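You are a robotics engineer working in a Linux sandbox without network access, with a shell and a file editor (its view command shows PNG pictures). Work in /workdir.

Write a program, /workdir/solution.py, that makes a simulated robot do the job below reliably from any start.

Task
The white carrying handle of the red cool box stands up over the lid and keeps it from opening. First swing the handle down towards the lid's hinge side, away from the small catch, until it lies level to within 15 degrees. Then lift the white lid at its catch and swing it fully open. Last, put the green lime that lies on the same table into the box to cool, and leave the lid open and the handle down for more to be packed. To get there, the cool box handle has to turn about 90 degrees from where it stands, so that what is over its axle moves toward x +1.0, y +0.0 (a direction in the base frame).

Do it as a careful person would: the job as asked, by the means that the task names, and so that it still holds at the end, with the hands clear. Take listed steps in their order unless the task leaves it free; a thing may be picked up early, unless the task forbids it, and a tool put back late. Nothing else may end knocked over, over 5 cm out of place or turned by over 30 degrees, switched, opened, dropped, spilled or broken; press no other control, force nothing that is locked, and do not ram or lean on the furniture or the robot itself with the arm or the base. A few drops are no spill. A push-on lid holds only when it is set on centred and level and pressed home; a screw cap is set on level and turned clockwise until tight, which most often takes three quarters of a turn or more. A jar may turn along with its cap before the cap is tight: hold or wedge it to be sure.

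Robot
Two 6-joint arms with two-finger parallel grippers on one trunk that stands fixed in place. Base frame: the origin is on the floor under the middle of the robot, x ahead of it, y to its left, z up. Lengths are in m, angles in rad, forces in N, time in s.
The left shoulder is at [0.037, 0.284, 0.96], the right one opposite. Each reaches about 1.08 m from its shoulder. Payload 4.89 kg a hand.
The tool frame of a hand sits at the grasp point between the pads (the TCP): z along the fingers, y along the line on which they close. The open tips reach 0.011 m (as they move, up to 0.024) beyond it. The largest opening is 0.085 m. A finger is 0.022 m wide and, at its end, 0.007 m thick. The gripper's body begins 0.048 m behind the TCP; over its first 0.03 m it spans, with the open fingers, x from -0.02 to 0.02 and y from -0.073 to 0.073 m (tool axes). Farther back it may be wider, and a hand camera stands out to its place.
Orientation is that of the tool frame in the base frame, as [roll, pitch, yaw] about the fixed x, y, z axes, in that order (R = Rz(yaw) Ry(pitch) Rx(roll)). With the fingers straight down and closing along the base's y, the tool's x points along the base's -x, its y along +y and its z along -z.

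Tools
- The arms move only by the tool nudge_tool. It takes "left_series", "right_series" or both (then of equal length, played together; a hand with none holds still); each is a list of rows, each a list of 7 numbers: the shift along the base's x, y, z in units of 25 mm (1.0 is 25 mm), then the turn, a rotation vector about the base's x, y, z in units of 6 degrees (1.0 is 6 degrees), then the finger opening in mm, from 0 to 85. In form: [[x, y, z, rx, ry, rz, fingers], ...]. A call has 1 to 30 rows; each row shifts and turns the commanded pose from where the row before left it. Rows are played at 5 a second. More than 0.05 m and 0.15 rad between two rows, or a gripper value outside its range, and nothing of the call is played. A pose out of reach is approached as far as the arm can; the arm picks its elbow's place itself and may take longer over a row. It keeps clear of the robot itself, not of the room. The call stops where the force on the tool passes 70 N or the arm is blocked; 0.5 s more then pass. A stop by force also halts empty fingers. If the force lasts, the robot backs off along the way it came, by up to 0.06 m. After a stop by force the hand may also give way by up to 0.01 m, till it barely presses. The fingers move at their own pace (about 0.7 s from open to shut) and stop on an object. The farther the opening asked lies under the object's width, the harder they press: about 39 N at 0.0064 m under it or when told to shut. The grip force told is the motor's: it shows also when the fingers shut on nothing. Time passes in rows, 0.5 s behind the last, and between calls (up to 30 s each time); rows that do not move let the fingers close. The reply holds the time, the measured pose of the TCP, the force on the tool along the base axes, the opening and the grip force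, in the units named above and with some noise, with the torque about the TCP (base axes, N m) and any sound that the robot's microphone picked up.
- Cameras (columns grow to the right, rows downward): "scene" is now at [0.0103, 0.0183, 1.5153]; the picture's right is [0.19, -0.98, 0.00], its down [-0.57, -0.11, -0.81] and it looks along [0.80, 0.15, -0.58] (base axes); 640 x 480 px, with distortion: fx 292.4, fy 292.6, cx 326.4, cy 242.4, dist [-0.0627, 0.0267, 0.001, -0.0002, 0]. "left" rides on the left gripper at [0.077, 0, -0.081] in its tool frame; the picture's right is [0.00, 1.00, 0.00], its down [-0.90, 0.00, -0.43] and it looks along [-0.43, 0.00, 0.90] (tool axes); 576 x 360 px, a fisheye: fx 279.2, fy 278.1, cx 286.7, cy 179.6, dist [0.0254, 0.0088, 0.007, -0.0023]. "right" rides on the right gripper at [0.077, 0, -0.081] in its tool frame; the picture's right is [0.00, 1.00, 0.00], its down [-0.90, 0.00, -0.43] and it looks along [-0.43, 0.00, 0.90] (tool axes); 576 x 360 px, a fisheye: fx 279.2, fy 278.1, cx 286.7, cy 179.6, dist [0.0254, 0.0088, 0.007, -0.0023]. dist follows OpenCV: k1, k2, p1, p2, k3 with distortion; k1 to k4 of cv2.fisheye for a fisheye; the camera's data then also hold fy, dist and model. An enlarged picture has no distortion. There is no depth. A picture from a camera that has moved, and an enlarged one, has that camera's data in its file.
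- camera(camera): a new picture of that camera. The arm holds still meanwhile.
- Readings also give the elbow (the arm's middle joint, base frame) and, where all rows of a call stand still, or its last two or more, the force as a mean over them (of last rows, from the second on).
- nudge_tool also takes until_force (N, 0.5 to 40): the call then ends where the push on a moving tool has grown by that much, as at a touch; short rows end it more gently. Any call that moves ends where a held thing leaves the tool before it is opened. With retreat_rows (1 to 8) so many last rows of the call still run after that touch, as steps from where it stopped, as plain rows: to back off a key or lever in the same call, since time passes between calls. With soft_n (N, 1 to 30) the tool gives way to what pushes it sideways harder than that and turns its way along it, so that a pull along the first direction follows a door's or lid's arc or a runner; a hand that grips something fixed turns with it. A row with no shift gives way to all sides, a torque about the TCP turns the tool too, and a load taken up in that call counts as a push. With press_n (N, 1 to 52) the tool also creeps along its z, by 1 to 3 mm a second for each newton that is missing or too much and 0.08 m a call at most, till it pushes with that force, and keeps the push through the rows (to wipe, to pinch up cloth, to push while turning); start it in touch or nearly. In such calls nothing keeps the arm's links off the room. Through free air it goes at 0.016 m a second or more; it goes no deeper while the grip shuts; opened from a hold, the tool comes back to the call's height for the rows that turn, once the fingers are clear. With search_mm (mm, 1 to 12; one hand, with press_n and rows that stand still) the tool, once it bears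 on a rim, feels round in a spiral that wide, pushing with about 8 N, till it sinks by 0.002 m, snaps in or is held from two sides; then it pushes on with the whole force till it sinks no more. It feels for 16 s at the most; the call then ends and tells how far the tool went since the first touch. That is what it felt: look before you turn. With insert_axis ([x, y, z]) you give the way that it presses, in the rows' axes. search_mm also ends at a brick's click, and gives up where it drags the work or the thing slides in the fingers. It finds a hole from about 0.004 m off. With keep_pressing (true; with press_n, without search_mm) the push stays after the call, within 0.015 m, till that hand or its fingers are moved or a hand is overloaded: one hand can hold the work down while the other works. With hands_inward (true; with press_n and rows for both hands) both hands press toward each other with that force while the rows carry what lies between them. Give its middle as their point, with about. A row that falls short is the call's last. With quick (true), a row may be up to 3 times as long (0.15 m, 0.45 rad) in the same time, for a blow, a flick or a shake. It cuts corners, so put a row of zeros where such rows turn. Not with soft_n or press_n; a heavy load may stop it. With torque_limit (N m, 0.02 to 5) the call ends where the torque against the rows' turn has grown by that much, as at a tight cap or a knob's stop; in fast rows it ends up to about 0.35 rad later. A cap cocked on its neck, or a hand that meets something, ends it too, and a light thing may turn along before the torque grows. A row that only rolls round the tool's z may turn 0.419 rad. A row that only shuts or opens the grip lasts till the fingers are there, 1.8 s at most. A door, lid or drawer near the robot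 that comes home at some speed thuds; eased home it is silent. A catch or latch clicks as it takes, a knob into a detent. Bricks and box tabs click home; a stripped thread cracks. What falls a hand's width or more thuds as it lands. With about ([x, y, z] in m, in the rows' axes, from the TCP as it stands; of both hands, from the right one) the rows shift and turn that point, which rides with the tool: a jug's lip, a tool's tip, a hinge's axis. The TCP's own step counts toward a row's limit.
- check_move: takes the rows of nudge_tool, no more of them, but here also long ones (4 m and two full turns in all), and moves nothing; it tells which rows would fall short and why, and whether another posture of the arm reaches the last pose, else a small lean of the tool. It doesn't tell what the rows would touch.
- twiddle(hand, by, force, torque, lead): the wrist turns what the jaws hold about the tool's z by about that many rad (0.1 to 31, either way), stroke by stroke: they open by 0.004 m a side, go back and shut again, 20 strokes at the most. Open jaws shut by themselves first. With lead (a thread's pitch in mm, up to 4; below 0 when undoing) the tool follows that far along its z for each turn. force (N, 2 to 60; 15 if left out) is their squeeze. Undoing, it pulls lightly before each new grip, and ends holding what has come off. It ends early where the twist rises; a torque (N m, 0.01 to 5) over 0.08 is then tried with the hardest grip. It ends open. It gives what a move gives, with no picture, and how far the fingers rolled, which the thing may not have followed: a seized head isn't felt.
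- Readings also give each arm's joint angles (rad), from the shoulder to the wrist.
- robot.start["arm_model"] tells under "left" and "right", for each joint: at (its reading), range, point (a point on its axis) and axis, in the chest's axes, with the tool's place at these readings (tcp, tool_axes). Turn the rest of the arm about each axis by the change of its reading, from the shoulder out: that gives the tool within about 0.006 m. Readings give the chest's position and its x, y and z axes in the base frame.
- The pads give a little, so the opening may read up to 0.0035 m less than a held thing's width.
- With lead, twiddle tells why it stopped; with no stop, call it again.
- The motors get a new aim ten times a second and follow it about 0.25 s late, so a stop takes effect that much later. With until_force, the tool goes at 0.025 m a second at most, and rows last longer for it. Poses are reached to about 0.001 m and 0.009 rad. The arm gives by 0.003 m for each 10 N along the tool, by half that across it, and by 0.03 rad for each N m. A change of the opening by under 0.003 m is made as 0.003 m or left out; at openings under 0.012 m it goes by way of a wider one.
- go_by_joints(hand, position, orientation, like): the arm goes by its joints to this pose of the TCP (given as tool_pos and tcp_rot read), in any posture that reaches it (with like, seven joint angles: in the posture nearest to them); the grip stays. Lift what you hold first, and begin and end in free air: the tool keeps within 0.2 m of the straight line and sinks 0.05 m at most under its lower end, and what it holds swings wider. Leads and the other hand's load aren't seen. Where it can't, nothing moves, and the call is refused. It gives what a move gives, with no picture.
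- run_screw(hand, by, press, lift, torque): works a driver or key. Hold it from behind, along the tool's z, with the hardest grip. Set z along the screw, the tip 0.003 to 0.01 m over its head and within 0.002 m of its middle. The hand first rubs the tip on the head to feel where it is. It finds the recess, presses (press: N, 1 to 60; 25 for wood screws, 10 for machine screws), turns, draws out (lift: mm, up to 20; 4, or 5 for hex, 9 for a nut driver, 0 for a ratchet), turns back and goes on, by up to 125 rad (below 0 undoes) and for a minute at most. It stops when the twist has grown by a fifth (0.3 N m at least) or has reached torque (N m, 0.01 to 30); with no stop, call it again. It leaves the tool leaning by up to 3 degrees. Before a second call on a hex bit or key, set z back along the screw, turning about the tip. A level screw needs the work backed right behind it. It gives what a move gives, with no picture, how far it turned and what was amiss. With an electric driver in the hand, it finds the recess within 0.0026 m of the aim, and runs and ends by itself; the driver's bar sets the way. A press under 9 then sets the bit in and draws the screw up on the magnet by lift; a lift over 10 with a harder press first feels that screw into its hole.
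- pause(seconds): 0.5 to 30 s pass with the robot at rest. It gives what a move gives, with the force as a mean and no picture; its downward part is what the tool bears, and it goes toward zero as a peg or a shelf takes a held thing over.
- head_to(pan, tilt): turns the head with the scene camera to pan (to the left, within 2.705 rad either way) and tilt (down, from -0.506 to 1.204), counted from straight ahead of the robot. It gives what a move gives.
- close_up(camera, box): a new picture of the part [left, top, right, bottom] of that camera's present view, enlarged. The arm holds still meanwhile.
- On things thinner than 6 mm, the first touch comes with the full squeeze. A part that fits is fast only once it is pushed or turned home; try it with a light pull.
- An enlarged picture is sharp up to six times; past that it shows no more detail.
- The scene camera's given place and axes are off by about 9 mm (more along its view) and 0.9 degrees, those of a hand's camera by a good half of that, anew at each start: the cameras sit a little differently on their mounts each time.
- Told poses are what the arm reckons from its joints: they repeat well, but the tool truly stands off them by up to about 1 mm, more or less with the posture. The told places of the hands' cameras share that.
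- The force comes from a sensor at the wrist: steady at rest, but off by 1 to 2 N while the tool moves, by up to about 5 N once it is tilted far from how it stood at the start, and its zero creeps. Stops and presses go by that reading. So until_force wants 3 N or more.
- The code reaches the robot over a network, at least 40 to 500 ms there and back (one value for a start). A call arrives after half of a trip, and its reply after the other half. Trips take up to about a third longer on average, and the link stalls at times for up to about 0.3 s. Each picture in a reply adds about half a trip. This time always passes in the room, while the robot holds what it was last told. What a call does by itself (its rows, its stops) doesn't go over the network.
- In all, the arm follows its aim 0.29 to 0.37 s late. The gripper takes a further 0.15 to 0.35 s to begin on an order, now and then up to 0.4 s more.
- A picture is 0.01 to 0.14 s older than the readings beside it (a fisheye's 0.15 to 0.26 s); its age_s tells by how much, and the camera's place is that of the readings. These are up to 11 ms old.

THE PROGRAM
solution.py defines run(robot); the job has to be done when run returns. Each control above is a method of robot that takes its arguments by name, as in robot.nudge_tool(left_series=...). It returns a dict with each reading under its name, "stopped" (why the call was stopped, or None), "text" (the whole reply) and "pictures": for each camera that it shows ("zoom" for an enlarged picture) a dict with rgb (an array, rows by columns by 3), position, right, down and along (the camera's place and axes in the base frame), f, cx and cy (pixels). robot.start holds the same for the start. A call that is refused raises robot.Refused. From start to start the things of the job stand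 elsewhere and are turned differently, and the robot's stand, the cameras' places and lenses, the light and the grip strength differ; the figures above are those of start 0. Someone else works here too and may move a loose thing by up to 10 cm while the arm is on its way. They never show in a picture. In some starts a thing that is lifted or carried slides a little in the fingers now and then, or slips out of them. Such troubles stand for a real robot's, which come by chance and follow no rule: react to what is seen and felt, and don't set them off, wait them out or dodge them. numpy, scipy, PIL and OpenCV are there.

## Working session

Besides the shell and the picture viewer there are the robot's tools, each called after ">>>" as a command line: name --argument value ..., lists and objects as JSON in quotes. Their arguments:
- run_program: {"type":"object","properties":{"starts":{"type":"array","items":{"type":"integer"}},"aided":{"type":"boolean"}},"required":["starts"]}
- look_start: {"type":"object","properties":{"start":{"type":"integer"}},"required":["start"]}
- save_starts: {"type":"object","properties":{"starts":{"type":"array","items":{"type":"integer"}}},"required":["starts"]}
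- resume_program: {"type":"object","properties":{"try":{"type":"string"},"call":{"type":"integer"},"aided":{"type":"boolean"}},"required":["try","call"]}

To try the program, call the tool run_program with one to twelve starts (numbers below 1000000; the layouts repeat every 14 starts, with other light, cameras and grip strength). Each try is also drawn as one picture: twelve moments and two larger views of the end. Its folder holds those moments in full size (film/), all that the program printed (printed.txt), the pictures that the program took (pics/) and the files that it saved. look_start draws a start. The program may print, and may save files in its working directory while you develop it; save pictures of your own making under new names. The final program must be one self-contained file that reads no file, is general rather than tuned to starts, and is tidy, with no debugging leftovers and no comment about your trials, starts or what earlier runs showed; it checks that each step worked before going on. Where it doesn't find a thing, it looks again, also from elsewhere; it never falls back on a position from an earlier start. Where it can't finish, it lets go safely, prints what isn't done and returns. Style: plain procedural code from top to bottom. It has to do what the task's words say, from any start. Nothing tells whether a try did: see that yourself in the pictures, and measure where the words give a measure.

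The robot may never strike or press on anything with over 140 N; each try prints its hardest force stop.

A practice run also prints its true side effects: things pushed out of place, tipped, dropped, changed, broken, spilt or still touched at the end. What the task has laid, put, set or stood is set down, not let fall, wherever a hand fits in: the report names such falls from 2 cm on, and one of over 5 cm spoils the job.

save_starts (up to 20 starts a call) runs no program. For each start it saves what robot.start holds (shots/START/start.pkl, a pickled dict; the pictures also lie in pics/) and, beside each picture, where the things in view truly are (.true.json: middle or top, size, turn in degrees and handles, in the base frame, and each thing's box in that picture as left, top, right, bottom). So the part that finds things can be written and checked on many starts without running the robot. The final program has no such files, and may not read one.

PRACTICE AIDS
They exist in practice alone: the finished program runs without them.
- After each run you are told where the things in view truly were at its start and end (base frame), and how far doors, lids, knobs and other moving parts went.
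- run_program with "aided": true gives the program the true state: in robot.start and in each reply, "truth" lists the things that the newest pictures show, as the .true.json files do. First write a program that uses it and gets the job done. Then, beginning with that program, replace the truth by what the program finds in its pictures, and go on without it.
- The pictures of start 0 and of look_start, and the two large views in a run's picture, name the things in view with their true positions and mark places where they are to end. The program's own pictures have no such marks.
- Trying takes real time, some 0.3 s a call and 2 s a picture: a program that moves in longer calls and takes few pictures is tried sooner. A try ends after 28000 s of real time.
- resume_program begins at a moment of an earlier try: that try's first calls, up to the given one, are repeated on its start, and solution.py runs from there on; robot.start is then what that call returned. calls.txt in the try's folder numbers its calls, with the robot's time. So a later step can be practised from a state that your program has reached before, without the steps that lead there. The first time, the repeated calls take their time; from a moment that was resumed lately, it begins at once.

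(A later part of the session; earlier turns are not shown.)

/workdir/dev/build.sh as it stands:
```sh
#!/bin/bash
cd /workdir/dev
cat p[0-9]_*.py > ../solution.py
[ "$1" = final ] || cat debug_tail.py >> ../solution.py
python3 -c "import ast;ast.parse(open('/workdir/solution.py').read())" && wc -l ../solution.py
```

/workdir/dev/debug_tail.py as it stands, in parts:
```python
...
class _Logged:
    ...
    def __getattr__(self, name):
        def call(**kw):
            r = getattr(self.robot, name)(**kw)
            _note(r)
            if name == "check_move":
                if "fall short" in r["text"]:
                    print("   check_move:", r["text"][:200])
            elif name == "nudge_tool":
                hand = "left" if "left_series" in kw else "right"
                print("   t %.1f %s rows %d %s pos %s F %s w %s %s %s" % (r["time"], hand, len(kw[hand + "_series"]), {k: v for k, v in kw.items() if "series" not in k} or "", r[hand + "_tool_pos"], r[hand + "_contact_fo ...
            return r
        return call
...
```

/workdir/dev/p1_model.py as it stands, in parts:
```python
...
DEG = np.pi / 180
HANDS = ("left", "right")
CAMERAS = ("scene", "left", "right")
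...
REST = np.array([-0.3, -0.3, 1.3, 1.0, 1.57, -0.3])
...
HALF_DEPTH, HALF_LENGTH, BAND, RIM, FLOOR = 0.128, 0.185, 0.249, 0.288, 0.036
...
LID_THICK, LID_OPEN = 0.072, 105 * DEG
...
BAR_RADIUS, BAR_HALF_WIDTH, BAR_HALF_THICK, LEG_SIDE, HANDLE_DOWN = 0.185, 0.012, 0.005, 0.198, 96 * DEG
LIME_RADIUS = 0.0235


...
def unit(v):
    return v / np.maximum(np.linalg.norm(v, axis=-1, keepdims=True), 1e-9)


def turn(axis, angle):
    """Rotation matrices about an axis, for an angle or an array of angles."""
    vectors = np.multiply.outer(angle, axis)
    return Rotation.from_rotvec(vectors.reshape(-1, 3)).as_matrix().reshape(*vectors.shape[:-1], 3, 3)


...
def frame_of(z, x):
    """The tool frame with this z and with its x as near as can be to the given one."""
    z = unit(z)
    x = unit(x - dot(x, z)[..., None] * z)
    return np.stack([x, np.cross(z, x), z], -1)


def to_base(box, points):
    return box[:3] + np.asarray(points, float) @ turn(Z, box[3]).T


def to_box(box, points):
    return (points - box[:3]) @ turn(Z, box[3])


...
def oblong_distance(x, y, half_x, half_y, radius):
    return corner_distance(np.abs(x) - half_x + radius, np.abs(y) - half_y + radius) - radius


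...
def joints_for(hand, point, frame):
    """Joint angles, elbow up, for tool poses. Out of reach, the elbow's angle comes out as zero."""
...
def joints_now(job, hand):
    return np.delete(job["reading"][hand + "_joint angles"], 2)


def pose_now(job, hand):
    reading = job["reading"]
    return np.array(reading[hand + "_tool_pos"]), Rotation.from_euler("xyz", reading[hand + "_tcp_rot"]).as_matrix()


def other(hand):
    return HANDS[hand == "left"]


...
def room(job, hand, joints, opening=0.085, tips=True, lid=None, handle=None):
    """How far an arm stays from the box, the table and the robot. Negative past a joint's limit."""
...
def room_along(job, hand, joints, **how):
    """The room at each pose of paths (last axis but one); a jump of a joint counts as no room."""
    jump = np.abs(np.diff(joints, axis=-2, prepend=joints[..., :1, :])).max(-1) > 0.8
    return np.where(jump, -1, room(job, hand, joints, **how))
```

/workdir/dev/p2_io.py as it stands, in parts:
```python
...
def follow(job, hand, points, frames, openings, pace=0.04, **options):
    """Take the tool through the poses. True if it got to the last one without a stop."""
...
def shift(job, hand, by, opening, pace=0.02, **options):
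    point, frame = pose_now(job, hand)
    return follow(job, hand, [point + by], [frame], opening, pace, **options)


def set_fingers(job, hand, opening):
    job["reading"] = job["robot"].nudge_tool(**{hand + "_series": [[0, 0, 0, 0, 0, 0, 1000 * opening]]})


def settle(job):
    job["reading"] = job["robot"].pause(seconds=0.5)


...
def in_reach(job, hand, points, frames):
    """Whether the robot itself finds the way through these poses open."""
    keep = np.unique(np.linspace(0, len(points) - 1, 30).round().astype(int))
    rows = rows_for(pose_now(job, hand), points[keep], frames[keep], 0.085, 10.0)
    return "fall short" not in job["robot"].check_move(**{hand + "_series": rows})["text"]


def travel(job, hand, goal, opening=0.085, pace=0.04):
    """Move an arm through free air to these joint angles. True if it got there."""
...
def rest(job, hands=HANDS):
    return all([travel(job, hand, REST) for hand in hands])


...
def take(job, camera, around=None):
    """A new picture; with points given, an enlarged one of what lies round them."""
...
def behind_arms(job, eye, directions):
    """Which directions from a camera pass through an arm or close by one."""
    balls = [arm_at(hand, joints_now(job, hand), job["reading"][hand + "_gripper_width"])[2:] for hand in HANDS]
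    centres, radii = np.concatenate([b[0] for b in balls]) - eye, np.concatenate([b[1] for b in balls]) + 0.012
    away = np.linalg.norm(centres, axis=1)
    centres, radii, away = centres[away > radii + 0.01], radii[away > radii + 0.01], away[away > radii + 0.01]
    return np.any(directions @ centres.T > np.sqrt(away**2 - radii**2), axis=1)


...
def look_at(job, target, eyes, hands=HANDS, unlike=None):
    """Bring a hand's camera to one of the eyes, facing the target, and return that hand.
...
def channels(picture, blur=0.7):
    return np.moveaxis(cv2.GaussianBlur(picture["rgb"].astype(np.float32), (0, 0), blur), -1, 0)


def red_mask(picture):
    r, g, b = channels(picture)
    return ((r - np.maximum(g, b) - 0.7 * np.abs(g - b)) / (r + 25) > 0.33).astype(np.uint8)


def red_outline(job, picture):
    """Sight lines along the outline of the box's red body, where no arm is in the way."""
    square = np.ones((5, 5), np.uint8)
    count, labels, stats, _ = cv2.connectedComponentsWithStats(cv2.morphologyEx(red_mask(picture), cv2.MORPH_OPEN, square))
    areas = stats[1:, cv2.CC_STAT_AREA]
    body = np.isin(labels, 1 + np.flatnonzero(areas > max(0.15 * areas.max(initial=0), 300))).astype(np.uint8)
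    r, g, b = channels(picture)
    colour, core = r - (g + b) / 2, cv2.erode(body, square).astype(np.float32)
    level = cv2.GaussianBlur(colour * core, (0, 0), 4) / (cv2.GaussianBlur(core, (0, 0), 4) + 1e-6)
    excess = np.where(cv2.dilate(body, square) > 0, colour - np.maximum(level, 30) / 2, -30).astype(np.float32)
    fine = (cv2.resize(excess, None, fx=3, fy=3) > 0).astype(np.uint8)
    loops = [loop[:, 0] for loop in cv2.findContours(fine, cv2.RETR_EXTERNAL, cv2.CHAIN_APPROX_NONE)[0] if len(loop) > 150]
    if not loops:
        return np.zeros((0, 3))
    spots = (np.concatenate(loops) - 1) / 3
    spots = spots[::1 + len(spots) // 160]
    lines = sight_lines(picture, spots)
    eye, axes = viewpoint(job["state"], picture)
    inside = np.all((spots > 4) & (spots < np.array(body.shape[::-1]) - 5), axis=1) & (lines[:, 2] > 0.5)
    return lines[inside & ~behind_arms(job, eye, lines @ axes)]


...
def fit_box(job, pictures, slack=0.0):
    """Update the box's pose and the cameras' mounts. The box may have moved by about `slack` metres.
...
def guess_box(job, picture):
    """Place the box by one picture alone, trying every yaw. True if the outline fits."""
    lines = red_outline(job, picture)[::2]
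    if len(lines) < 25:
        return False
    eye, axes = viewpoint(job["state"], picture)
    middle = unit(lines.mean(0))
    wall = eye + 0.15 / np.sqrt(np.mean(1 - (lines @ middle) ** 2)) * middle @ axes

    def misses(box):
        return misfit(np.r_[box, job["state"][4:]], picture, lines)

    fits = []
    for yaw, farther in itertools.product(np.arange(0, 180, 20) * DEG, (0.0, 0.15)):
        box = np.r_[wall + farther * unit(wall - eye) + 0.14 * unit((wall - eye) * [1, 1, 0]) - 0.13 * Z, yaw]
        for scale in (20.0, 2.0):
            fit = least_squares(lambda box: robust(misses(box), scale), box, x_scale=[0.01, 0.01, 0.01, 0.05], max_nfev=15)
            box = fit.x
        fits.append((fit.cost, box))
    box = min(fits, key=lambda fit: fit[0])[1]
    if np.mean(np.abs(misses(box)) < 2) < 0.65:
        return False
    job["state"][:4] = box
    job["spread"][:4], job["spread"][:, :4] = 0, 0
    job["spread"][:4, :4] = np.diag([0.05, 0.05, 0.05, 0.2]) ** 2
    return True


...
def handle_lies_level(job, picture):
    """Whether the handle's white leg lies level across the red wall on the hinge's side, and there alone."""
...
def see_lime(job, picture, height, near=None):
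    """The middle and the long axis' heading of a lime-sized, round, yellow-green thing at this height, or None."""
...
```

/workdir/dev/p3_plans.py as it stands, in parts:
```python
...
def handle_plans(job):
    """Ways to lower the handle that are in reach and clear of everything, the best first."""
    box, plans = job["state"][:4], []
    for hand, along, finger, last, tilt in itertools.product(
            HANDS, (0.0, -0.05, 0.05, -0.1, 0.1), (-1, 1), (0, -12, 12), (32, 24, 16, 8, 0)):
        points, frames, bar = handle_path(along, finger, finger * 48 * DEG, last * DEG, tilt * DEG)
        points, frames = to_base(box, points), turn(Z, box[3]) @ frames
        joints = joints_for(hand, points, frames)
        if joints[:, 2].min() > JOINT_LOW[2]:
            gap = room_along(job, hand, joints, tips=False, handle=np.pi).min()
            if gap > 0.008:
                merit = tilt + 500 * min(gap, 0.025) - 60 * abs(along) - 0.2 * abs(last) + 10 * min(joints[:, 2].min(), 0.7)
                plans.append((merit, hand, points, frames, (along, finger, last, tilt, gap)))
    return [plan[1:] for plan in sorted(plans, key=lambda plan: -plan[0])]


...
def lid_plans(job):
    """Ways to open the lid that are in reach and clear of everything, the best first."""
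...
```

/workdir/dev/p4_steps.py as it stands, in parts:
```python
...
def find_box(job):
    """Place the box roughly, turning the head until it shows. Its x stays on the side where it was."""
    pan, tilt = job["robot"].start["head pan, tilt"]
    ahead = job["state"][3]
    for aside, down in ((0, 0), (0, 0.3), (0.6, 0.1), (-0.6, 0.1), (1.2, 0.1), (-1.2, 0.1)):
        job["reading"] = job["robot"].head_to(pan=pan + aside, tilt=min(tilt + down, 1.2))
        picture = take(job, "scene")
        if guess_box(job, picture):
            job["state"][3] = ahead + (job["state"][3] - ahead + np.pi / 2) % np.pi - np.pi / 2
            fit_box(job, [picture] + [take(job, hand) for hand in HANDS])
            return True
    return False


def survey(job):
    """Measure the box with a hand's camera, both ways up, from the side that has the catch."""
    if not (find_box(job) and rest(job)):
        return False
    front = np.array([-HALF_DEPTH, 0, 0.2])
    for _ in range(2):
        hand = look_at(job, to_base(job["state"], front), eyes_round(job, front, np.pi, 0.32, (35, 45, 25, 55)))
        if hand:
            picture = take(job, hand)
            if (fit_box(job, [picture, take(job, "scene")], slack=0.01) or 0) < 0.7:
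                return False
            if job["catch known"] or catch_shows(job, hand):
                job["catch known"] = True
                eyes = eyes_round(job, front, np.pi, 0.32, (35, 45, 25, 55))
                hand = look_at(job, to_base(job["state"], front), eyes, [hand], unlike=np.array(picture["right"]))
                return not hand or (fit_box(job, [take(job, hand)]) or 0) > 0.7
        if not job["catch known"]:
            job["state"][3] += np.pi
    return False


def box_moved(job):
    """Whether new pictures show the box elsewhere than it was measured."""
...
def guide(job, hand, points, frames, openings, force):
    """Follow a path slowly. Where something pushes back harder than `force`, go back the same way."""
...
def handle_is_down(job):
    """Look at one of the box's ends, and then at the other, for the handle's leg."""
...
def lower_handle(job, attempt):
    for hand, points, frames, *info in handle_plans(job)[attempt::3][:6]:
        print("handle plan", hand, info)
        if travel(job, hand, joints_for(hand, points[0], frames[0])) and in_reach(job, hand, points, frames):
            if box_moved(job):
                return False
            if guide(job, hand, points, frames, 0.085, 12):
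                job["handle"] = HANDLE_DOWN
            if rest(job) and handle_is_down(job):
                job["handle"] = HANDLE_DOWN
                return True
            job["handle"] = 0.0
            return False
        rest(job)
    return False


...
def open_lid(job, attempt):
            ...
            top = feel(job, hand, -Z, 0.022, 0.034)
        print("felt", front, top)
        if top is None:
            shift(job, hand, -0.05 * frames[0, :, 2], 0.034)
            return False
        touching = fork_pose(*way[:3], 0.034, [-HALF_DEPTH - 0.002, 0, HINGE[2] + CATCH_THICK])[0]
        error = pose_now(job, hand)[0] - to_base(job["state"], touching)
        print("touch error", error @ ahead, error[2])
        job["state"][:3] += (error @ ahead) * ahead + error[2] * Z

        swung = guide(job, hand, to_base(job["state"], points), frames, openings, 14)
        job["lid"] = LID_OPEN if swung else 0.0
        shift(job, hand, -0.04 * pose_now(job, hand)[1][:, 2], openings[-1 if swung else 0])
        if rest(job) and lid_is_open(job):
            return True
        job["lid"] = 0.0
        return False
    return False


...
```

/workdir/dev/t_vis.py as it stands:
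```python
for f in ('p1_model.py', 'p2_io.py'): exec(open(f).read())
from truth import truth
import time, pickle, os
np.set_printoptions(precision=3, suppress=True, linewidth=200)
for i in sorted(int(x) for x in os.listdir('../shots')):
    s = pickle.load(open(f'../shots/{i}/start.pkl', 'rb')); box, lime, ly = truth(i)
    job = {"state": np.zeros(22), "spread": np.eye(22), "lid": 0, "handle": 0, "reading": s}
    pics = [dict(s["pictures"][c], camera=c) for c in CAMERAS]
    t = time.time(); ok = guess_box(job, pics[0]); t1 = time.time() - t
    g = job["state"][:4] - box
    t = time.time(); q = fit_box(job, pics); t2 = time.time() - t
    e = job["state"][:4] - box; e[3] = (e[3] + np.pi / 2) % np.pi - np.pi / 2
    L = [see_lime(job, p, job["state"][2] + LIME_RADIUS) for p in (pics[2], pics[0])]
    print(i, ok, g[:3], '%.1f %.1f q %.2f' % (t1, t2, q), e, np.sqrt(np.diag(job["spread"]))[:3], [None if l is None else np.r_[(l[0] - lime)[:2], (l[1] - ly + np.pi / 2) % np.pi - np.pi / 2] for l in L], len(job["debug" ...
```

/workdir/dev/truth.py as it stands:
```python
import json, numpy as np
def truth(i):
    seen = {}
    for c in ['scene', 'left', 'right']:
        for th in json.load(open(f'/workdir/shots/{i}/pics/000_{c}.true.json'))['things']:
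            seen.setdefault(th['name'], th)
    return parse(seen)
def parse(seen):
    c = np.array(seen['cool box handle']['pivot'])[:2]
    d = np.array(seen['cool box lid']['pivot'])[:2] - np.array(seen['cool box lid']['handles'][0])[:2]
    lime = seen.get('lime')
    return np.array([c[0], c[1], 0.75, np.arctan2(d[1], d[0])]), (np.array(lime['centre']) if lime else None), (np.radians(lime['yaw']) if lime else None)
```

View /tmp/m.png

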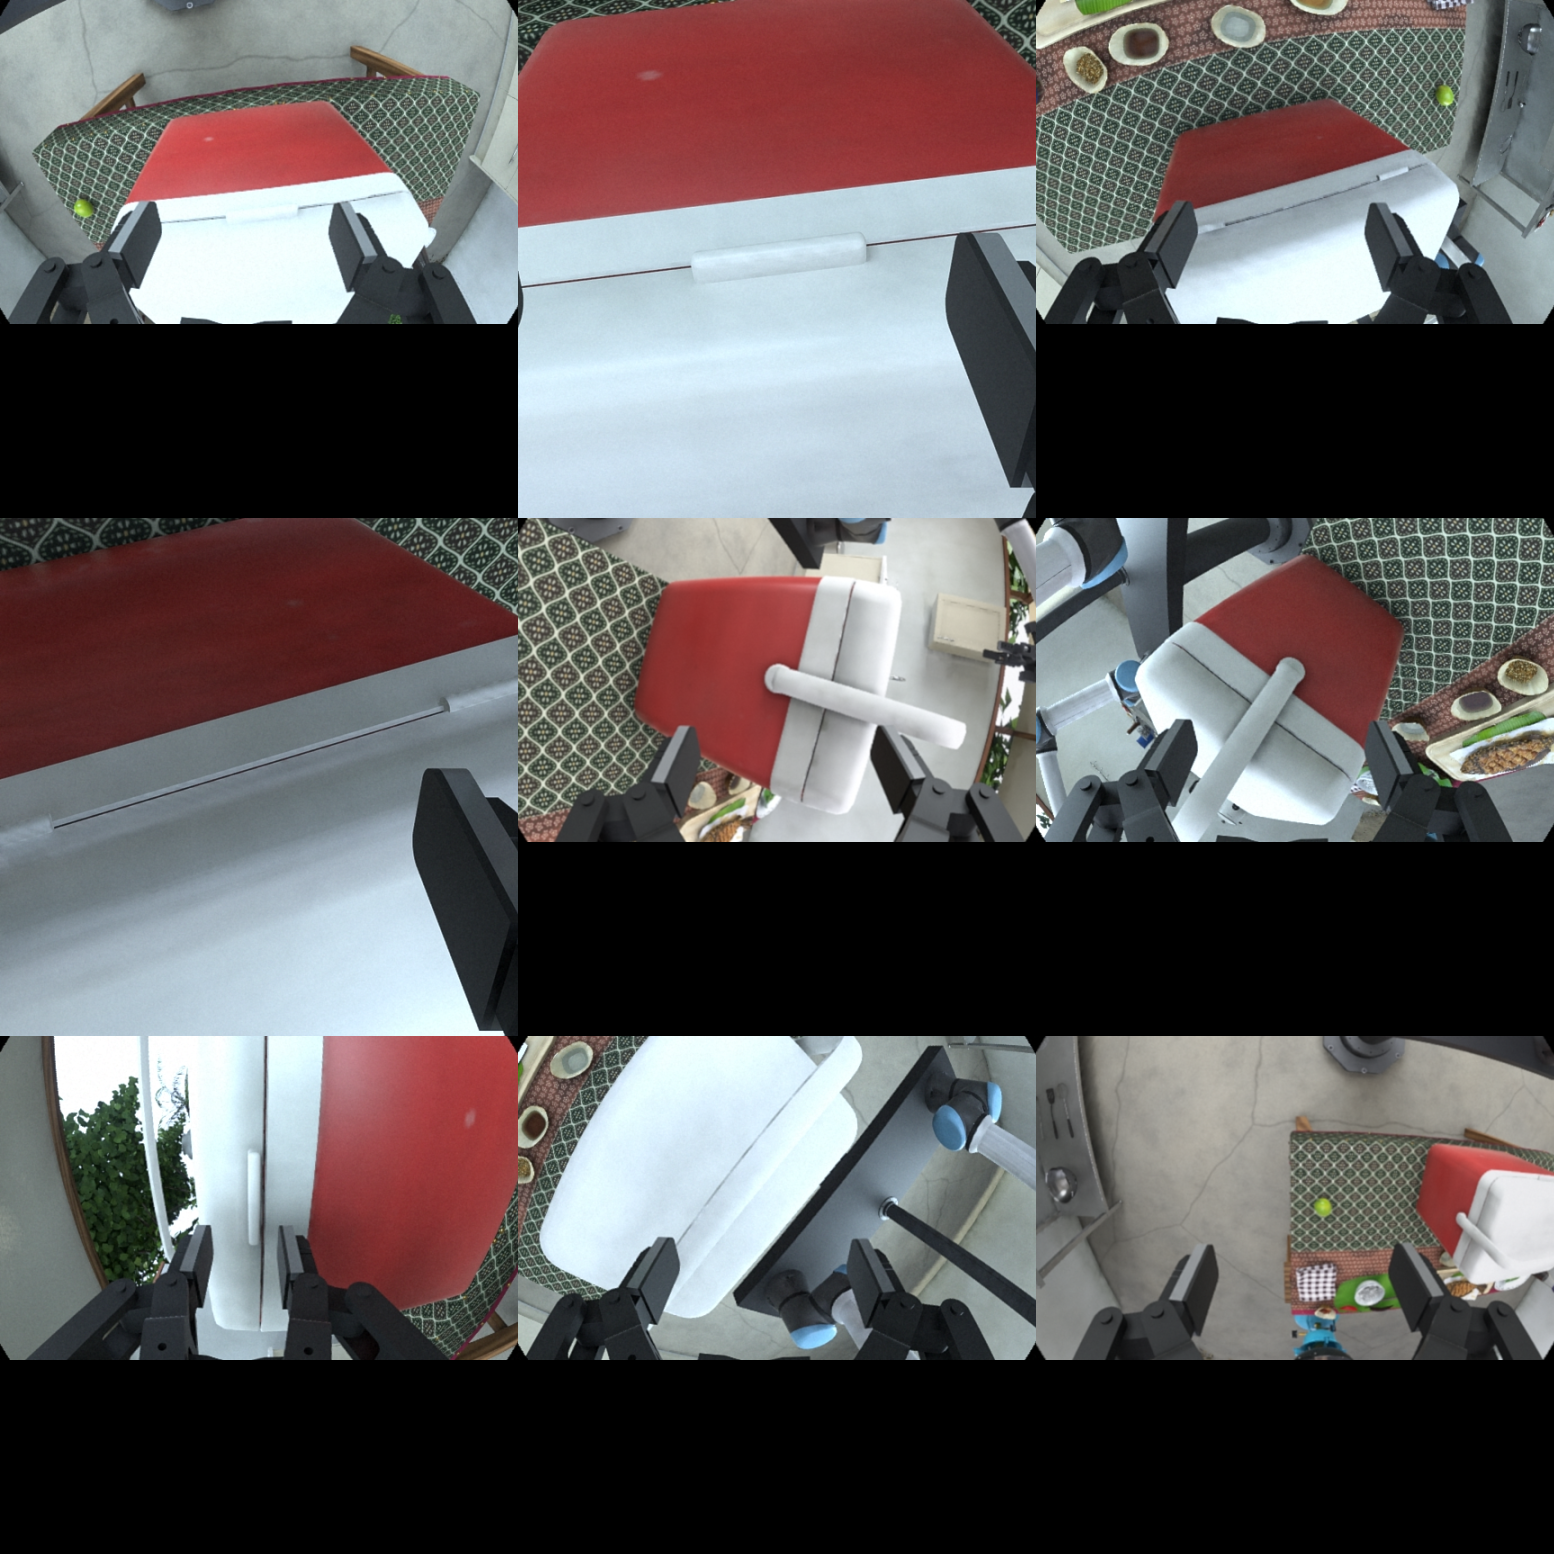

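```bash
cd /workdir/dev; python3 - <<'E'
def sub(f, a, b):
    s = open(f).read(); assert s.count(a) == 1, (f, a, s.count(a)); open(f, 'w').write(s.replace(a, b))
sub('p2_io.py', '''np.concatenate([b[1] for b in balls]) + 0.012
    away = np.linalg.norm(centres, axis=1)
''', '''np.concatenate([b[1] for b in balls])
    away = np.linalg.norm(centres, axis=1)
    radii = radii + 0.03 * away
''')
sub('p3_plans.py', "(-1, 1), (0, -12, 12), (32", "(-1, 1), (0, 12, 24), (32")
sub('p3_plans.py', "finger * 48 * DEG, last * DEG, tilt", "finger * 48 * DEG, -finger * last * DEG, tilt")
sub('p1_model.py', "LIME_RADIUS = 0.0235\n", "LIME_RADIUS, LIME_DEPTH, LIME_RELEASE = 0.0235, 0.008, 0.062\n")
E
cat >> p3_plans.py <<'E'


# ---------------------------------------------------------------- the lime

def grasp_plans(job, hands, middle, heading):
    """Tool poses across the lime's short axis that have a clear way in along the fingers, the best first."""
    choices = np.array(list(itertools.product((0, 180), (0, -15, 15, -30, 30, -60, 60, 90), (0, -12, 12, -24, 24, -36, 36), (0, -12, 12))))
    flip, askew, pitch, lean = choices.T * DEG
    frames = turn(Z, heading + flip + askew) @ frame_of(-Z, X) @ turn(Y, pitch) @ turn(X, lean)
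    points = middle - LIME_DEPTH * frames[..., 2]
    way_in = points[:, None] - np.array([0.14, 0.07, 0.0])[:, None] * frames[:, None, :, 2]
    plans = []
    for hand in hands:
        joints = joints_for(hand, way_in, frames[:, None])
        gap = room_along(job, hand, joints).min(-1)
        effort = np.abs(joints[:, 0] - joints_now(job, hand)).sum(-1) + 20 * np.maximum(0.6 - joints[..., 2].min(-1), 0)
        merit = 600 * np.minimum(gap, 0.03) - np.abs(choices) @ [0, 0.4, 0.15, 0.4] - 2 * effort
        plans += [(merit[k], hand, points[k], frames[k]) for k in np.flatnonzero(gap > 0.006)]
    return [plan[1:] for plan in sorted(plans, key=lambda plan: -plan[0])]


def carrying_pose(box, height, stance):
    """Tool poses with the lime at a height over the table. A stance is a place in the box, two leans and a roll."""
    x, y, lean_x, lean_y, roll = np.moveaxis(stance, -1, 0)
    frames = turn(X, lean_x) @ turn(Y, lean_y) @ turn(Z, roll) @ frame_of(-Z, X)
    return to_base(box, np.stack([x, y, np.broadcast_to(height, x.shape)], -1)) - LIME_DEPTH * frames[..., 2], frames


def best_stance(job, hand, height, usual, spread, enough, count):
    """The stance near the usual one that leaves the arm most room, with that room."""
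    random, middle, width = np.random.default_rng(0), usual, np.array(spread)
    for _ in range(8):
        stances = middle + width * random.normal(size=(count, 5))
        joints = joints_for(hand, *carrying_pose(job["state"][:4], height, stances))
        gap = room(job, hand, joints, LIME_RELEASE)
        merit = np.minimum(gap, enough) + 0.02 * np.minimum(joints[:, 2], 0.6) - 0.001 * np.sum(((stances - usual) / spread) ** 2, -1)
        best = np.argsort(-merit)[:20]
        middle, width = stances[best].mean(0), 0.3 * width + stances[best].std(0)
    return stances[best[0]], gap[best[0]]


def lowering_plan(job, hand):
    """Tool poses from over the open box down to its floor, or as near to it as the wrist clears the rim; or None.

    The box is about as deep as the hand is long, so the way is built level by level from the bottom up.
    """
    for lowest in FLOOR + LIME_RADIUS + np.array([-0.004, 0.0, 0.004, 0.008, 0.012]):
        starts = [best_stance(job, hand, lowest, np.array([0, 0, 0, 0, roll * DEG]), [0.06, 0.09, 0.3, 0.3, 1.5], 0.02, 400)
                  for roll in (0, 90, 180, 270)]
        way = [max(starts, key=lambda start: start[1])]
        if way[0][1] < 0.005:
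            continue
        heights = np.r_[np.arange(lowest, RIM + 0.06, 0.02), RIM + 0.08]
        for height in heights[1:]:
            way.append(best_stance(job, hand, height, way[-1][0], [0.008, 0.008, 0.04, 0.04, 0.06], 0.03, 100))
        stances, gaps = zip(*way[::-1])
        job["debug"] = (np.array(stances), np.array(gaps), lowest)
        if min(gaps) >= 0.005:
            return carrying_pose(job["state"][:4], heights[::-1], np.array(stances))
    return None
E
cat > t_plans.py <<'E'
exec(open('p1_model.py').read()); exec(open('p3_plans.py').read())
from truth import truth
import time, sys
np.set_printoptions(precision=3, suppress=True, linewidth=200)
for i in range(14):
    box, lime, ly = truth(i)
    job = {"state": box, "lid": 0, "handle": 0, "reading": {h + "_joint angles": np.insert(REST, 2, 0) for h in HANDS}}
    if 'h' in sys.argv[1]:
        t = time.time(); P = handle_plans(job); t1 = time.time() - t
        print(i, 'handle', len(P), P and (P[0][0], np.array(P[0][3])), '%.1f' % t1)
    job["handle"] = HANDLE_DOWN
    if 'l' in sys.argv[1]:
        t = time.time(); L = lid_plans(job); t2 = time.time() - t
        print(i, 'lid', len(L), L and (L[0][0], L[0][1][0], np.degrees(L[0][1][1:]), round(L[0][2], 3)), '%.1f' % t2)
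    job["lid"] = LID_OPEN
    if 'g' in sys.argv[1]:
        t = time.time(); G = grasp_plans(job, HANDS, lime, ly); t2 = time.time() - t
        print(i, 'grasp', len(G), G[0][0], G[0][2][:, 2], round(np.degrees(np.arctan2(G[0][2][1, 0], G[0][2][0, 0]) - ly) % 180), '%.1f' % t2)
    if 'p' in sys.argv[1]:
        t = time.time(); P = lowering_plan(job, 'right'); t2 = time.time() - t
        S, g, low = job["debug"]
        print(i, 'place', P is not None, round(low - FLOOR - LIME_RADIUS, 3), S[-1], S[0], (g * 1000).round().astype(int), joints_for('right', *P)[:, 2].min().round(2) if P else '', '%.1f' % t2)
E
python3 t_plans.py hgp
```

```text
0 handle 7 ('left', array([ 0.   ,  1.   ,  0.   , 16.   ,  0.018])) 0.2
0 grasp 164 right [ 0.  0. -1.] 0 0.1
0 place True -0.004 [-0.023  0.021 -0.224  0.145  4.152] [-0.036 -0.017  0.055  0.134  4.056] [74 60 48 41 41 35 35 34 36 33 32 32 32 31 30 16] 0.58 0.8
1 handle 20 ('left', array([ 0.05,  1.  ,  0.  , 24.  ,  0.02])) 0.3
1 grasp 171 right [ 0.  0. -1.] 0 0.1
1 place True -0.004 [ 0.001 -0.264  0.141 -0.004  2.997] [ 0.004 -0.289  0.259 -0.007  2.998] [74 74 71 64 54 46 43 37 35 35 31 30 30 31 30 20] 1.34 0.7
2 handle 6 ('left', array([0.05 , 1.   , 0.   , 8.   , 0.016])) 0.2
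2 grasp 234 right [ 0.  0. -1.] 0 0.1
2 place True -0.004 [-0.034 -0.248  0.027  0.264  4.393] [-0.037 -0.273  0.166  0.236  4.406] [74 74 69 60 48 41 39 36 35 35 31 31 30 30 31 20] 0.58 0.6
3 handle 7 ('left', array([ 0.1 , -1.  ,  0.  , 16.  ,  0.02])) 0.3
3 grasp 34 right [ 0.091  0.187 -0.978] 0 0.0
3 place True -0.004 [-0.047 -0.001 -0.135  0.209  0.298] [-0.035 -0.007  0.042  0.141  0.416] [74 61 48 40 39 33 32 30 28 27 25 25 23 22 20 13] 0.87 0.6
4 handle 143 ('left', array([ 0.  ,  1.  ,  0.  , 32.  ,  0.02])) 0.3
4 grasp 158 right [ 0.  0. -1.] 0 0.0
4 place True -0.004 [-0.053  0.259  0.063 -0.175  2.468] [-0.048  0.269  0.133 -0.203  2.444] [74 74 63 55 45 37 36 33 32 32 32 30 30 35 36 36] 1.34 0.6
5 handle 4 ('left', array([-0.05 ,  1.   ,  0.   ,  8.   ,  0.016])) 0.2
5 grasp 184 right [ 0.  0. -1.] 180 0.0
5 place True -0.004 [ 0.008 -0.26   0.163 -0.049  4.218] [ 0.013 -0.274  0.256 -0.063  4.194] [74 74 67 61 49 43 43 40 39 40 34 31 31 31 30 35] 1.28 0.7
6 handle 9 ('left', array([ 0.1 ,  1.  ,  0.  , 16.  ,  0.02])) 0.2
6 grasp 188 right [ 0.  0. -1.] 0 0.1
6 place True -0.004 [ 0.    -0.28  -0.064  0.034  2.965] [ 0.004 -0.306  0.017  0.039  2.89 ] [74 74 74 74 67 62 51 46 42 34 32 31 31 32 31 22] 0.87 0.7
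7 handle 11 ('left', array([0.05 , 1.   , 0.   , 8.   , 0.016])) 0.3
7 grasp 103 right [ 0.  0. -1.] 0 0.1
7 place True -0.004 [-0.012  0.022 -0.242  0.187  4.962] [-0.017  0.022 -0.234  0.226  4.958] [74 71 58 50 47 40 33 32 31 31 31 31 31 29 28 23] 0.77 0.7
8 handle 9 ('left', array([ 0.1 ,  1.  ,  0.  , 16.  ,  0.02])) 0.2
8 grasp 264 right [ 0.  0. -1.] 0 0.1
8 place True -0.004 [ 0.017 -0.254  0.099  0.028  5.598] [ 0.015 -0.275  0.2    0.047  5.579] [74 74 69 63 54 46 44 41 38 38 32 31 30 30 30 23] 0.6 0.7
9 handle 5 ('left', array([-0.05 ,  1.   ,  0.   ,  8.   ,  0.016])) 0.2
9 grasp 246 right [ 0.  0. -1.] 180 0.1
9 place True -0.004 [-0.032  0.007 -0.256  0.153  0.595] [-0.046 -0.025  0.042  0.057  0.514] [74 57 45 38 38 32 30 30 27 27 26 25 23 22 22 10] 0.55 0.7
10 handle 17 ('left', array([ 0.05,  1.  ,  0.  , 24.  ,  0.02])) 0.3
10 grasp 275 left [ 0.  0. -1.] 0 0.1
10 place True -0.004 [-0.016 -0.25   0.092  0.228  4.218] [-0.011 -0.273  0.188  0.25   4.196] [74 74 65 57 47 38 36 33 31 31 31 31 30 30 30 21] 0.75 0.7
11 handle 24 ('right', array([-0.1  , -1.   , 12.   , 32.   ,  0.018])) 0.4
11 grasp 95 right [ 0.  0. -1.] 0 0.0
11 place True -0.004 [-0.021 -0.052 -0.29   0.081  0.193] [-0.022 -0.046 -0.272  0.138  0.333] [74 64 54 49 41 39 33 29 29 28 27 26 25 25 22  9] 0.67 0.7
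12 handle 23 ('left', array([ 0.05,  1.  ,  0.  , 24.  ,  0.02])) 0.3
12 grasp 174 right [ 0.  0. -1.] 0 0.0
12 place True -0.004 [ 0.034 -0.237  0.321 -0.021  4.644] [ 0.04  -0.263  0.433  0.006  4.62 ] [74 68 57 51 41 33 31 31 31 30 35 32 30 30 30 24] 0.67 0.7
13 handle 41 ('right', array([-0.1 , -1.  ,  0.  , 32.  ,  0.02])) 0.4
13 grasp 150 right [ 0.  0. -1.] 180 0.0
13 place True -0.004 [-0.04   0.001 -0.287  0.228 -0.852] [-0.03   0.015 -0.22   0.214 -1.045] [74 67 54 44 41 37 34 33 31 29 27 26 25 24 23 18] 0.94 0.6
```

```bash
cd /workdir/dev; cat > ed.py <<'E'
def sub(f, a, b):
    s = open('/workdir/dev/' + f).read(); assert s.count(a) == 1, (f, a, s.count(a)); open('/workdir/dev/' + f, 'w').write(s.replace(a, b))
def between(f, a, b, new):
    s = open('/workdir/dev/' + f).read(); i = s.index(a); j = s.index(b, i) if b else len(s); open('/workdir/dev/' + f, 'w').write(s[:i] + new + s[j:])
E
python3 - <<'E'
from ed import *
sub('p3_plans.py', "        stances = middle + width * random.normal(size=(count, 5))\n", "        stances = middle + width * random.normal(size=(count, 5))\n        stances[:, :2] = np.clip(stances[:, :2], [-0.07, -0.12], [0.07, 0.12])\n")
E
python3 t_plans.py p
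```

```text
0 place True -0.004 [-0.022  0.021 -0.229  0.139  4.25 ] [-0.03  -0.006  0.058  0.078  4.179] [74 61 50 43 41 35 35 32 31 30 32 31 31 31 29 15] 0.58 0.8
1 place True -0.004 [-0.012  0.038 -0.224  0.124  5.257] [-0.035  0.006  0.06   0.083  5.186] [74 56 44 38 38 31 31 32 31 31 30 31 32 31 30 18] 0.56 0.8
2 place True -0.004 [-0.043  0.012 -0.223  0.213  2.201] [-0.034 -0.021  0.17   0.033  2.189] [74 54 44 38 35 30 31 30 30 31 30 31 30 30 20  6] 0.42 0.7
3 place True -0.004 [-0.034  0.028 -0.221  0.154  5.32 ] [-0.034  0.024 -0.034  0.15   5.184] [74 63 51 43 42 38 34 33 30 29 28 26 26 25 23 13] 0.58 0.7
4 place True 0.008 [-0.034  0.067 -0.258  0.271  5.612] [-0.043  0.098 -0.038  0.058  5.814] [74 62 48 37 33 34 30 30 30 31 31 30 31 30 29  9] 0.54 1.8
5 place True 0.0 [-0.05  -0.034 -0.292  0.17  -0.544] [-0.042 -0.075 -0.015 -0.002 -0.746] [74 59 47 40 39 33 32 32 30 29 28 27 25 23 21  6] 0.51 1.2
6 place True -0.004 [-0.04   0.008 -0.265  0.212  2.393] [-0.037 -0.025  0.134  0.09   2.273] [74 55 43 38 38 32 32 33 34 32 30 31 31 30 23 10] 0.48 0.7
7 place True -0.004 [-0.008  0.047 -0.18   0.191  4.054] [-0.009  0.046 -0.098  0.191  3.99 ] [74 74 67 62 60 54 43 38 37 36 35 33 32 31 30 28] 0.83 0.7
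8 place True 0.004 [-0.051 -0.004 -0.225  0.162 -0.088] [-0.043 -0.047  0.154 -0.016 -0.388] [74 57 45 38 38 31 31 31 30 29 27 25 23 21 18  7] 0.42 1.4
9 place True -0.004 [-0.051 -0.004 -0.251  0.235  0.354] [-0.053 -0.023  0.004  0.043  0.588] [74 51 39 32 33 31 31 28 26 24 23 22 20 18 15 11] 0.56 0.7
10 place True 0.0 [-0.052 -0.003 -0.234  0.17   0.261] [-0.066 -0.045  0.099  0.105  0.023] [73 50 38 30 30 30 30 27 19 16 14 13 12 11 10  6] 0.49 1.0
11 place True -0.004 [-0.024 -0.052 -0.35   0.102  5.157] [-0.012 -0.042 -0.261  0.11   5.058] [74 74 67 60 53 46 44 38 35 31 30 29 27 27 22 10] 0.68 0.7
12 place True 0.008 [-0.057 -0.082 -0.206  0.211  0.132] [-0.059 -0.083  0.095 -0.006 -0.082] [72 56 42 33 30 31 30 30 28 23 22 20 18 15 14  8] 0.33 1.7
13 place True -0.004 [-0.012  0.004 -0.321  0.127  4.67 ] [-0.004  0.007 -0.193  0.087  4.729] [74 74 65 59 51 44 39 35 33 32 30 30 29 28 25 16] 1.05 0.7
```

```bash
cd /workdir/dev; python3 - <<'E'
from ed import *
between('p2_io.py', "    count, labels, stats, _ = cv2.connectedComponentsWithStats", "    r, g, b = channels(picture)\n    colour", '''    red = cv2.morphologyEx(red_mask(picture), cv2.MORPH_OPEN, square)
    labels, thickness = cv2.connectedComponents(red)[1], cv2.distanceTransform(red, cv2.DIST_L2, 3)
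    body = np.isin(labels, np.unique(labels[thickness > max(0.35 * thickness.max(), 7)])).astype(np.uint8)
''')
between('p2_io.py', '''    job["state"][:4] = box
''', "    return True", '''    unknown = [0, 1, 3] if job["spread"][2, 2] < 0.01**2 else [0, 1, 2, 3]
    job["state"][unknown] = box[unknown]
    job["spread"][unknown], job["spread"][:, unknown] = 0, 0
    job["spread"][unknown, unknown] = np.array([0.05, 0.05, 0.05, 0.2])[unknown] ** 2
''')
sub('p4_steps.py', '''        if hand:
            picture = take(job, hand)
            fit_box(job, [picture], slack=0.002)
            if handle_lies_level(job, picture):
                return True
''', '''        if hand and handle_lies_level(job, take(job, hand)):
            return True
''')
sub('p4_steps.py', '''            if guide(job, hand, points, frames, 0.085, 12):
                job["handle"] = HANDLE_DOWN
            if rest(job) and handle_is_down(job):
                job["handle"] = HANDLE_DOWN
                return True
            job["handle"] = 0.0
            return False
''', '''            if not follow(job, hand, points, frames, 0.085, 0.02, until_force=12):
                shift(job, hand, -0.07 * pose_now(job, hand)[1][:, 2], 0.085)
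            if rest(job) and handle_is_down(job):
                job["handle"] = HANDLE_DOWN
            return job["handle"] == HANDLE_DOWN
''')
sub('p4_steps.py', '''        job["state"][:3] += (error @ ahead) * ahead + error[2] * Z
''', '''        job["state"][:3] += (error @ ahead) * ahead + error[2] * Z
        job["spread"][2], job["spread"][:, 2] = 0, 0
        job["spread"][2, 2] = 0.0005**2
''')
E
cat > p5_lime.py <<'E'


# ---------------------------------------------------------------- the lime's steps

def look_down_at(job, spot, height):
    """A hand camera's picture of a spot from about this high above it, or None."""
    toward_robot = unit(-spot * [1, 1, 0])
    eyes = spot + height * np.array([Z + share * toward_robot + aside * np.cross(Z, toward_robot)
                                     for share in (0, 0.1, 0.3, 0.6) for aside in (0, 0.2, -0.2)])
    hand = look_at(job, spot, eyes)
    return hand and take(job, hand)


def lime_in_box(job, picture):
    lime = picture and see_lime(job, picture, job["state"][2] + FLOOR + LIME_RADIUS)
    return bool(lime) and oblong_distance(*to_box(job["state"], lime[0])[:2], 0.09, 0.145, 0.02) < 0


def find_lime(job):
    """The lime's middle and heading on the table, looking all round the box if need be; or None."""
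    around = to_base(job["state"], [[0, -0.35, 0], [-0.25, 0, 0], [0, 0.35, 0], [0.25, -0.3, 0], [0.25, 0.3, 0], [0, -0.6, 0]])
    pictures = itertools.chain((take(job, camera) for camera in CAMERAS[::-1]), (look_down_at(job, spot, 0.45) for spot in around))
    for picture in pictures:
        lime = picture and see_lime(job, picture, job["state"][2] + LIME_RADIUS)
        if lime and oblong_distance(*to_box(job["state"], lime[0])[:2], 0.12, 0.177, 0.03) > 0:
            return lime
    return None


def holds_lime(job, hand):
    return 0.036 < job["reading"][hand + "_gripper_width"] < 0.066


def hover_over(job, hands, lime):
    """Bring a hand over the lime, ready to go in along its fingers. Returns that hand, or None."""
    for hand, point, frame in grasp_plans(job, hands, *lime)[:18:3]:
        if rest(job, [other(hand)]) and travel(job, hand, joints_for(hand, point - 0.14 * frame[:, 2], frame)):
            return hand
    return None


def pick_lime(job, hands):
    """Take the lime, looking again on the way in, since it may be moved. Returns the hand that holds it, or None."""
    lime = None
    for tries in range(10):
        lime = lime or (rest(job) and find_lime(job))
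        hand = lime and hover_over(job, hands, lime)
        if not hand:
            return None
        frame = pose_now(job, hand)[1]
        for back in (0.06, 0.0, None):
            settle(job)
            expected, lime = lime, see_lime(job, take(job, hand), job["state"][2] + LIME_RADIUS, near=lime[0])
            if not lime or np.linalg.norm(lime[0] - expected[0]) > 0.012:
                break
            if back == 0.06 and abs(np.sin(lime[1] - expected[1])) > 0.2 + 0.05 * tries:
                break
            if back is None:
                set_fingers(job, hand, 0.0)
                if holds_lime(job, hand):
                    return hand
                set_fingers(job, hand, 0.085)
            elif not follow(job, hand, [lime[0] - (LIME_DEPTH + back) * frame[:, 2]], [frame], 0.085, 0.02, until_force=8):
                break
        if back != 0.06:
            shift(job, hand, -0.08 * frame[:, 2], 0.085)
    return None


def set_lime_down(job, hand, points, frames):
    """Carry the lime over the box, lower it till it touches, let go and come back up. True if it was let go there."""
    lifted = shift(job, hand, -0.07 * pose_now(job, hand)[1][:, 2], 0.0, 0.01)
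    if not (lifted and holds_lime(job, hand) and travel(job, hand, joints_for(hand, points[0], frames[0]), 0.0, 0.025)):
        return False
    if not holds_lime(job, hand) or box_moved(job) or not in_reach(job, hand, points, frames):
        return False
    if follow(job, hand, points[:-2], frames[:-2], 0.0, 0.02, until_force=8):
        follow(job, hand, points[-2:], frames[-2:], 0.0, 0.003, until_force=3.5)
    point = pose_now(job, hand)[0]
    down = holds_lime(job, hand) and point[2] < points[-1, 2] + 0.03
    opening = LIME_RELEASE if down or not holds_lime(job, hand) else 0.0
    print("release", point[2] - points[-1, 2], to_box(job["state"], point))
    set_fingers(job, hand, opening)
    above = points[:, 2] > point[2] + 0.003
    if above.any():
        follow(job, hand, points[above][::-1], frames[above][::-1], opening, 0.015)
    return down


def put_lime_in(job, attempt):
    ways = {hand: lowering_plan(job, hand) for hand in HANDS}
    hand = pick_lime(job, [hand for hand in HANDS if ways[hand]])
    if hand and set_lime_down(job, hand, *ways[hand]) and lime_in_box(job, take(job, hand)):
        return True
    return False
E
cat > p9_run.py <<'E'


def run(robot):
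    job = {"robot": robot, "reading": robot.start, "state": np.zeros(22), "spread": np.eye(22), "lid": 0.0, "handle": 0.0, "catch known": False}
    print("survey", survey(job))
    rest(job)
    print("handle", lower_handle(job, 0))
    rest(job)
    print("lid", open_lid(job, 0))
    rest(job)
    print("lime", put_lime_in(job, 0))
    rest(job)
E
python3 - <<'E'
from ed import *
sub('debug_tail.py', '''[l for l in r["text"].split("\\n") if "sound" in l or "heard" in l] or ""''', '''[l for l in r["text"].split("\\n") if l.strip() and not l.startswith(("time", "left_", "right_", "chest", "head pan", "stopped in"))] or ""''')
E
python3 t_vis.py | cut -c1-90 | awk '{print $2, $0}' | grep -c True; ./build.sh
```

```text
34
1015 ../solution.py
```

>>> run_program --starts '[0]' --aided true

```text
start 0: the program ran to its end; ended at 182 s after 89 calls; force stops 0; side effects: lime broken; picture: runs/008_start0/film.png
truly, at the start (base frame, m): cool box handle middle [0.576, 0.195, 1.124], turned to 0.0 degrees (shut -96.0, open 96.0); cool box lid middle [0.575, 0.192, 1.075], turned to -0.0 degrees (shut 0.0, open 105.0); lime middle [0.654, -0.297, 0.773], turned -150.0 degrees; cool box middle [0.576, 0.192, 0.894], turned -91.0 degrees
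truly, at the end (base frame, m): cool box handle middle [0.712, 0.191, 0.974], turned to -96.0 degrees (shut -96.0, open 96.0); cool box lid middle [0.775, 0.187, 1.157], turned to 105.0 degrees (shut 0.0, open 105.0); lime middle [0.563, 0.204, 0.8], turned -120.0 degrees; cool box middle [0.577, 0.191, 0.894], turned -91.0 degrees
truly, parts that move: cool box handle turns from -96 (shut) to 96 (open) degrees: 0 at the start, -96 to 0 on the way, -96 at the end; cool box lid turns from 0 (shut) to 105 (open) degrees: -0 at the start, -0 to 105 on the way, 105 at the end
 t 141.8 right rows 1  pos [0.6512, -0.2952, 0.7818] F [-1.2, 0.0, 3.0] w 0.0411  ["right joints allow a turn about the tool's z of: [3.316, -2.618]"]
   t 143.9 right rows 7  pos [0.6511, -0.2955, 0.8508] F [0.0, -0.3, -1.5] w 0.0411  ["right joints allow a turn about the tool's z of: [3.316, -2.618]"]
   t 150.7 right rows 30  pos [0.5661, 0.1303, 1.1261] F [0.6, -0.7, -0.7] w 0.0411  ["right joints allow a turn about the tool's z of: [3.316, -2.793]"]
   t 151.9 right rows 3  pos [0.5433, 0.1755, 1.1256] F [-0.5, -0.6, -0.7] w 0.0411  ["right joints allow a turn about the tool's z of: [3.316, -2.793]"]
fit_box -> 0.65 err(mm, box axes) [ 0.1 -1.4 -0.5] yaw 0.34 deg, sd [1.  1.1 0.5]   (0.3s)
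box_moved -> False  (np.float64(0.65), array([ 0.0007, -0.0001,  0.0012]), array([0.001 , 0.0011, 0.0008])) {'cool box handle': -96.0, 'cool box lid': 105.0} (0.4s)
   t 164.5 right rows 27 {'until_force': 8} pos [0.5631, 0.2132, 0.8523] F [2.4, 0.4, 0.1] w 0.0411  ["right joints allow a turn about the tool's z of: [3.316, -2.793]"]
   t 168.0 right rows 14 {'until_force': 3.5} pos [0.5593, 0.216, 0.8198] F [2.1, -0.1, -1.1] w 0.0411  ["right joints allow a turn about the tool's z of: [3.316, -2.793]", 'the right forearm leant on something, up to 33 N', 'hardest press of base, trunk or arm so far: 33 N']
release 0.007069709509916033 [-0.0184  0.025   0.0703]
   t 169.4 right rows 1  pos [0.5587, 0.217, 0.8194] F [2.1, 0.0, -0.3] w 0.0627  ["right joints allow a turn about the tool's z of: [3.316, -2.793]", 'the right forearm leant on something, up to 37 N', 'hardest press of base, trunk or arm so far: 37 N']
   t 176.1 right rows 30  pos [0.5417, 0.1732, 1.118] F [-0.4, -0.1, -1.2] w 0.0627  ["right joints allow a turn about the tool's z of: [3.316, -2.793]", 'the right forearm leant on something, up to 34 N', 'hardest press of base, trunk or arm so far: 37 N']
see_lime -> (array([0.56  , 0.2007, 0.809 ]), np.float64(-2.1354813428394603)) err(mm) [-3.  -3.3  9. ] heading -2 [(np.float64(-2.29), array([0.56 , 0.201, 0.809]), array([0.04 , 0.051]), np.float64(0.74)), (np.float64(-1.93), array([0.56 , 0.201, 0.809]), array([0.037, 0.049]), np.float64(0.92)), (np.float64(-1.42), array([0.56 , 0.201, 0.809]), array([0.035, 0.046]), np.float64(1.23))]  (0.0s)
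lime True
   t 181.7 right rows 24  pos [0.3906, -0.3816, 1.3361] F [0.4, 0.0, -0.3] w 0.0852  ["right joints allow a turn about the tool's z of: [3.316, -2.618]", 'hardest press of base, trunk or arm so far: 37 N']
```

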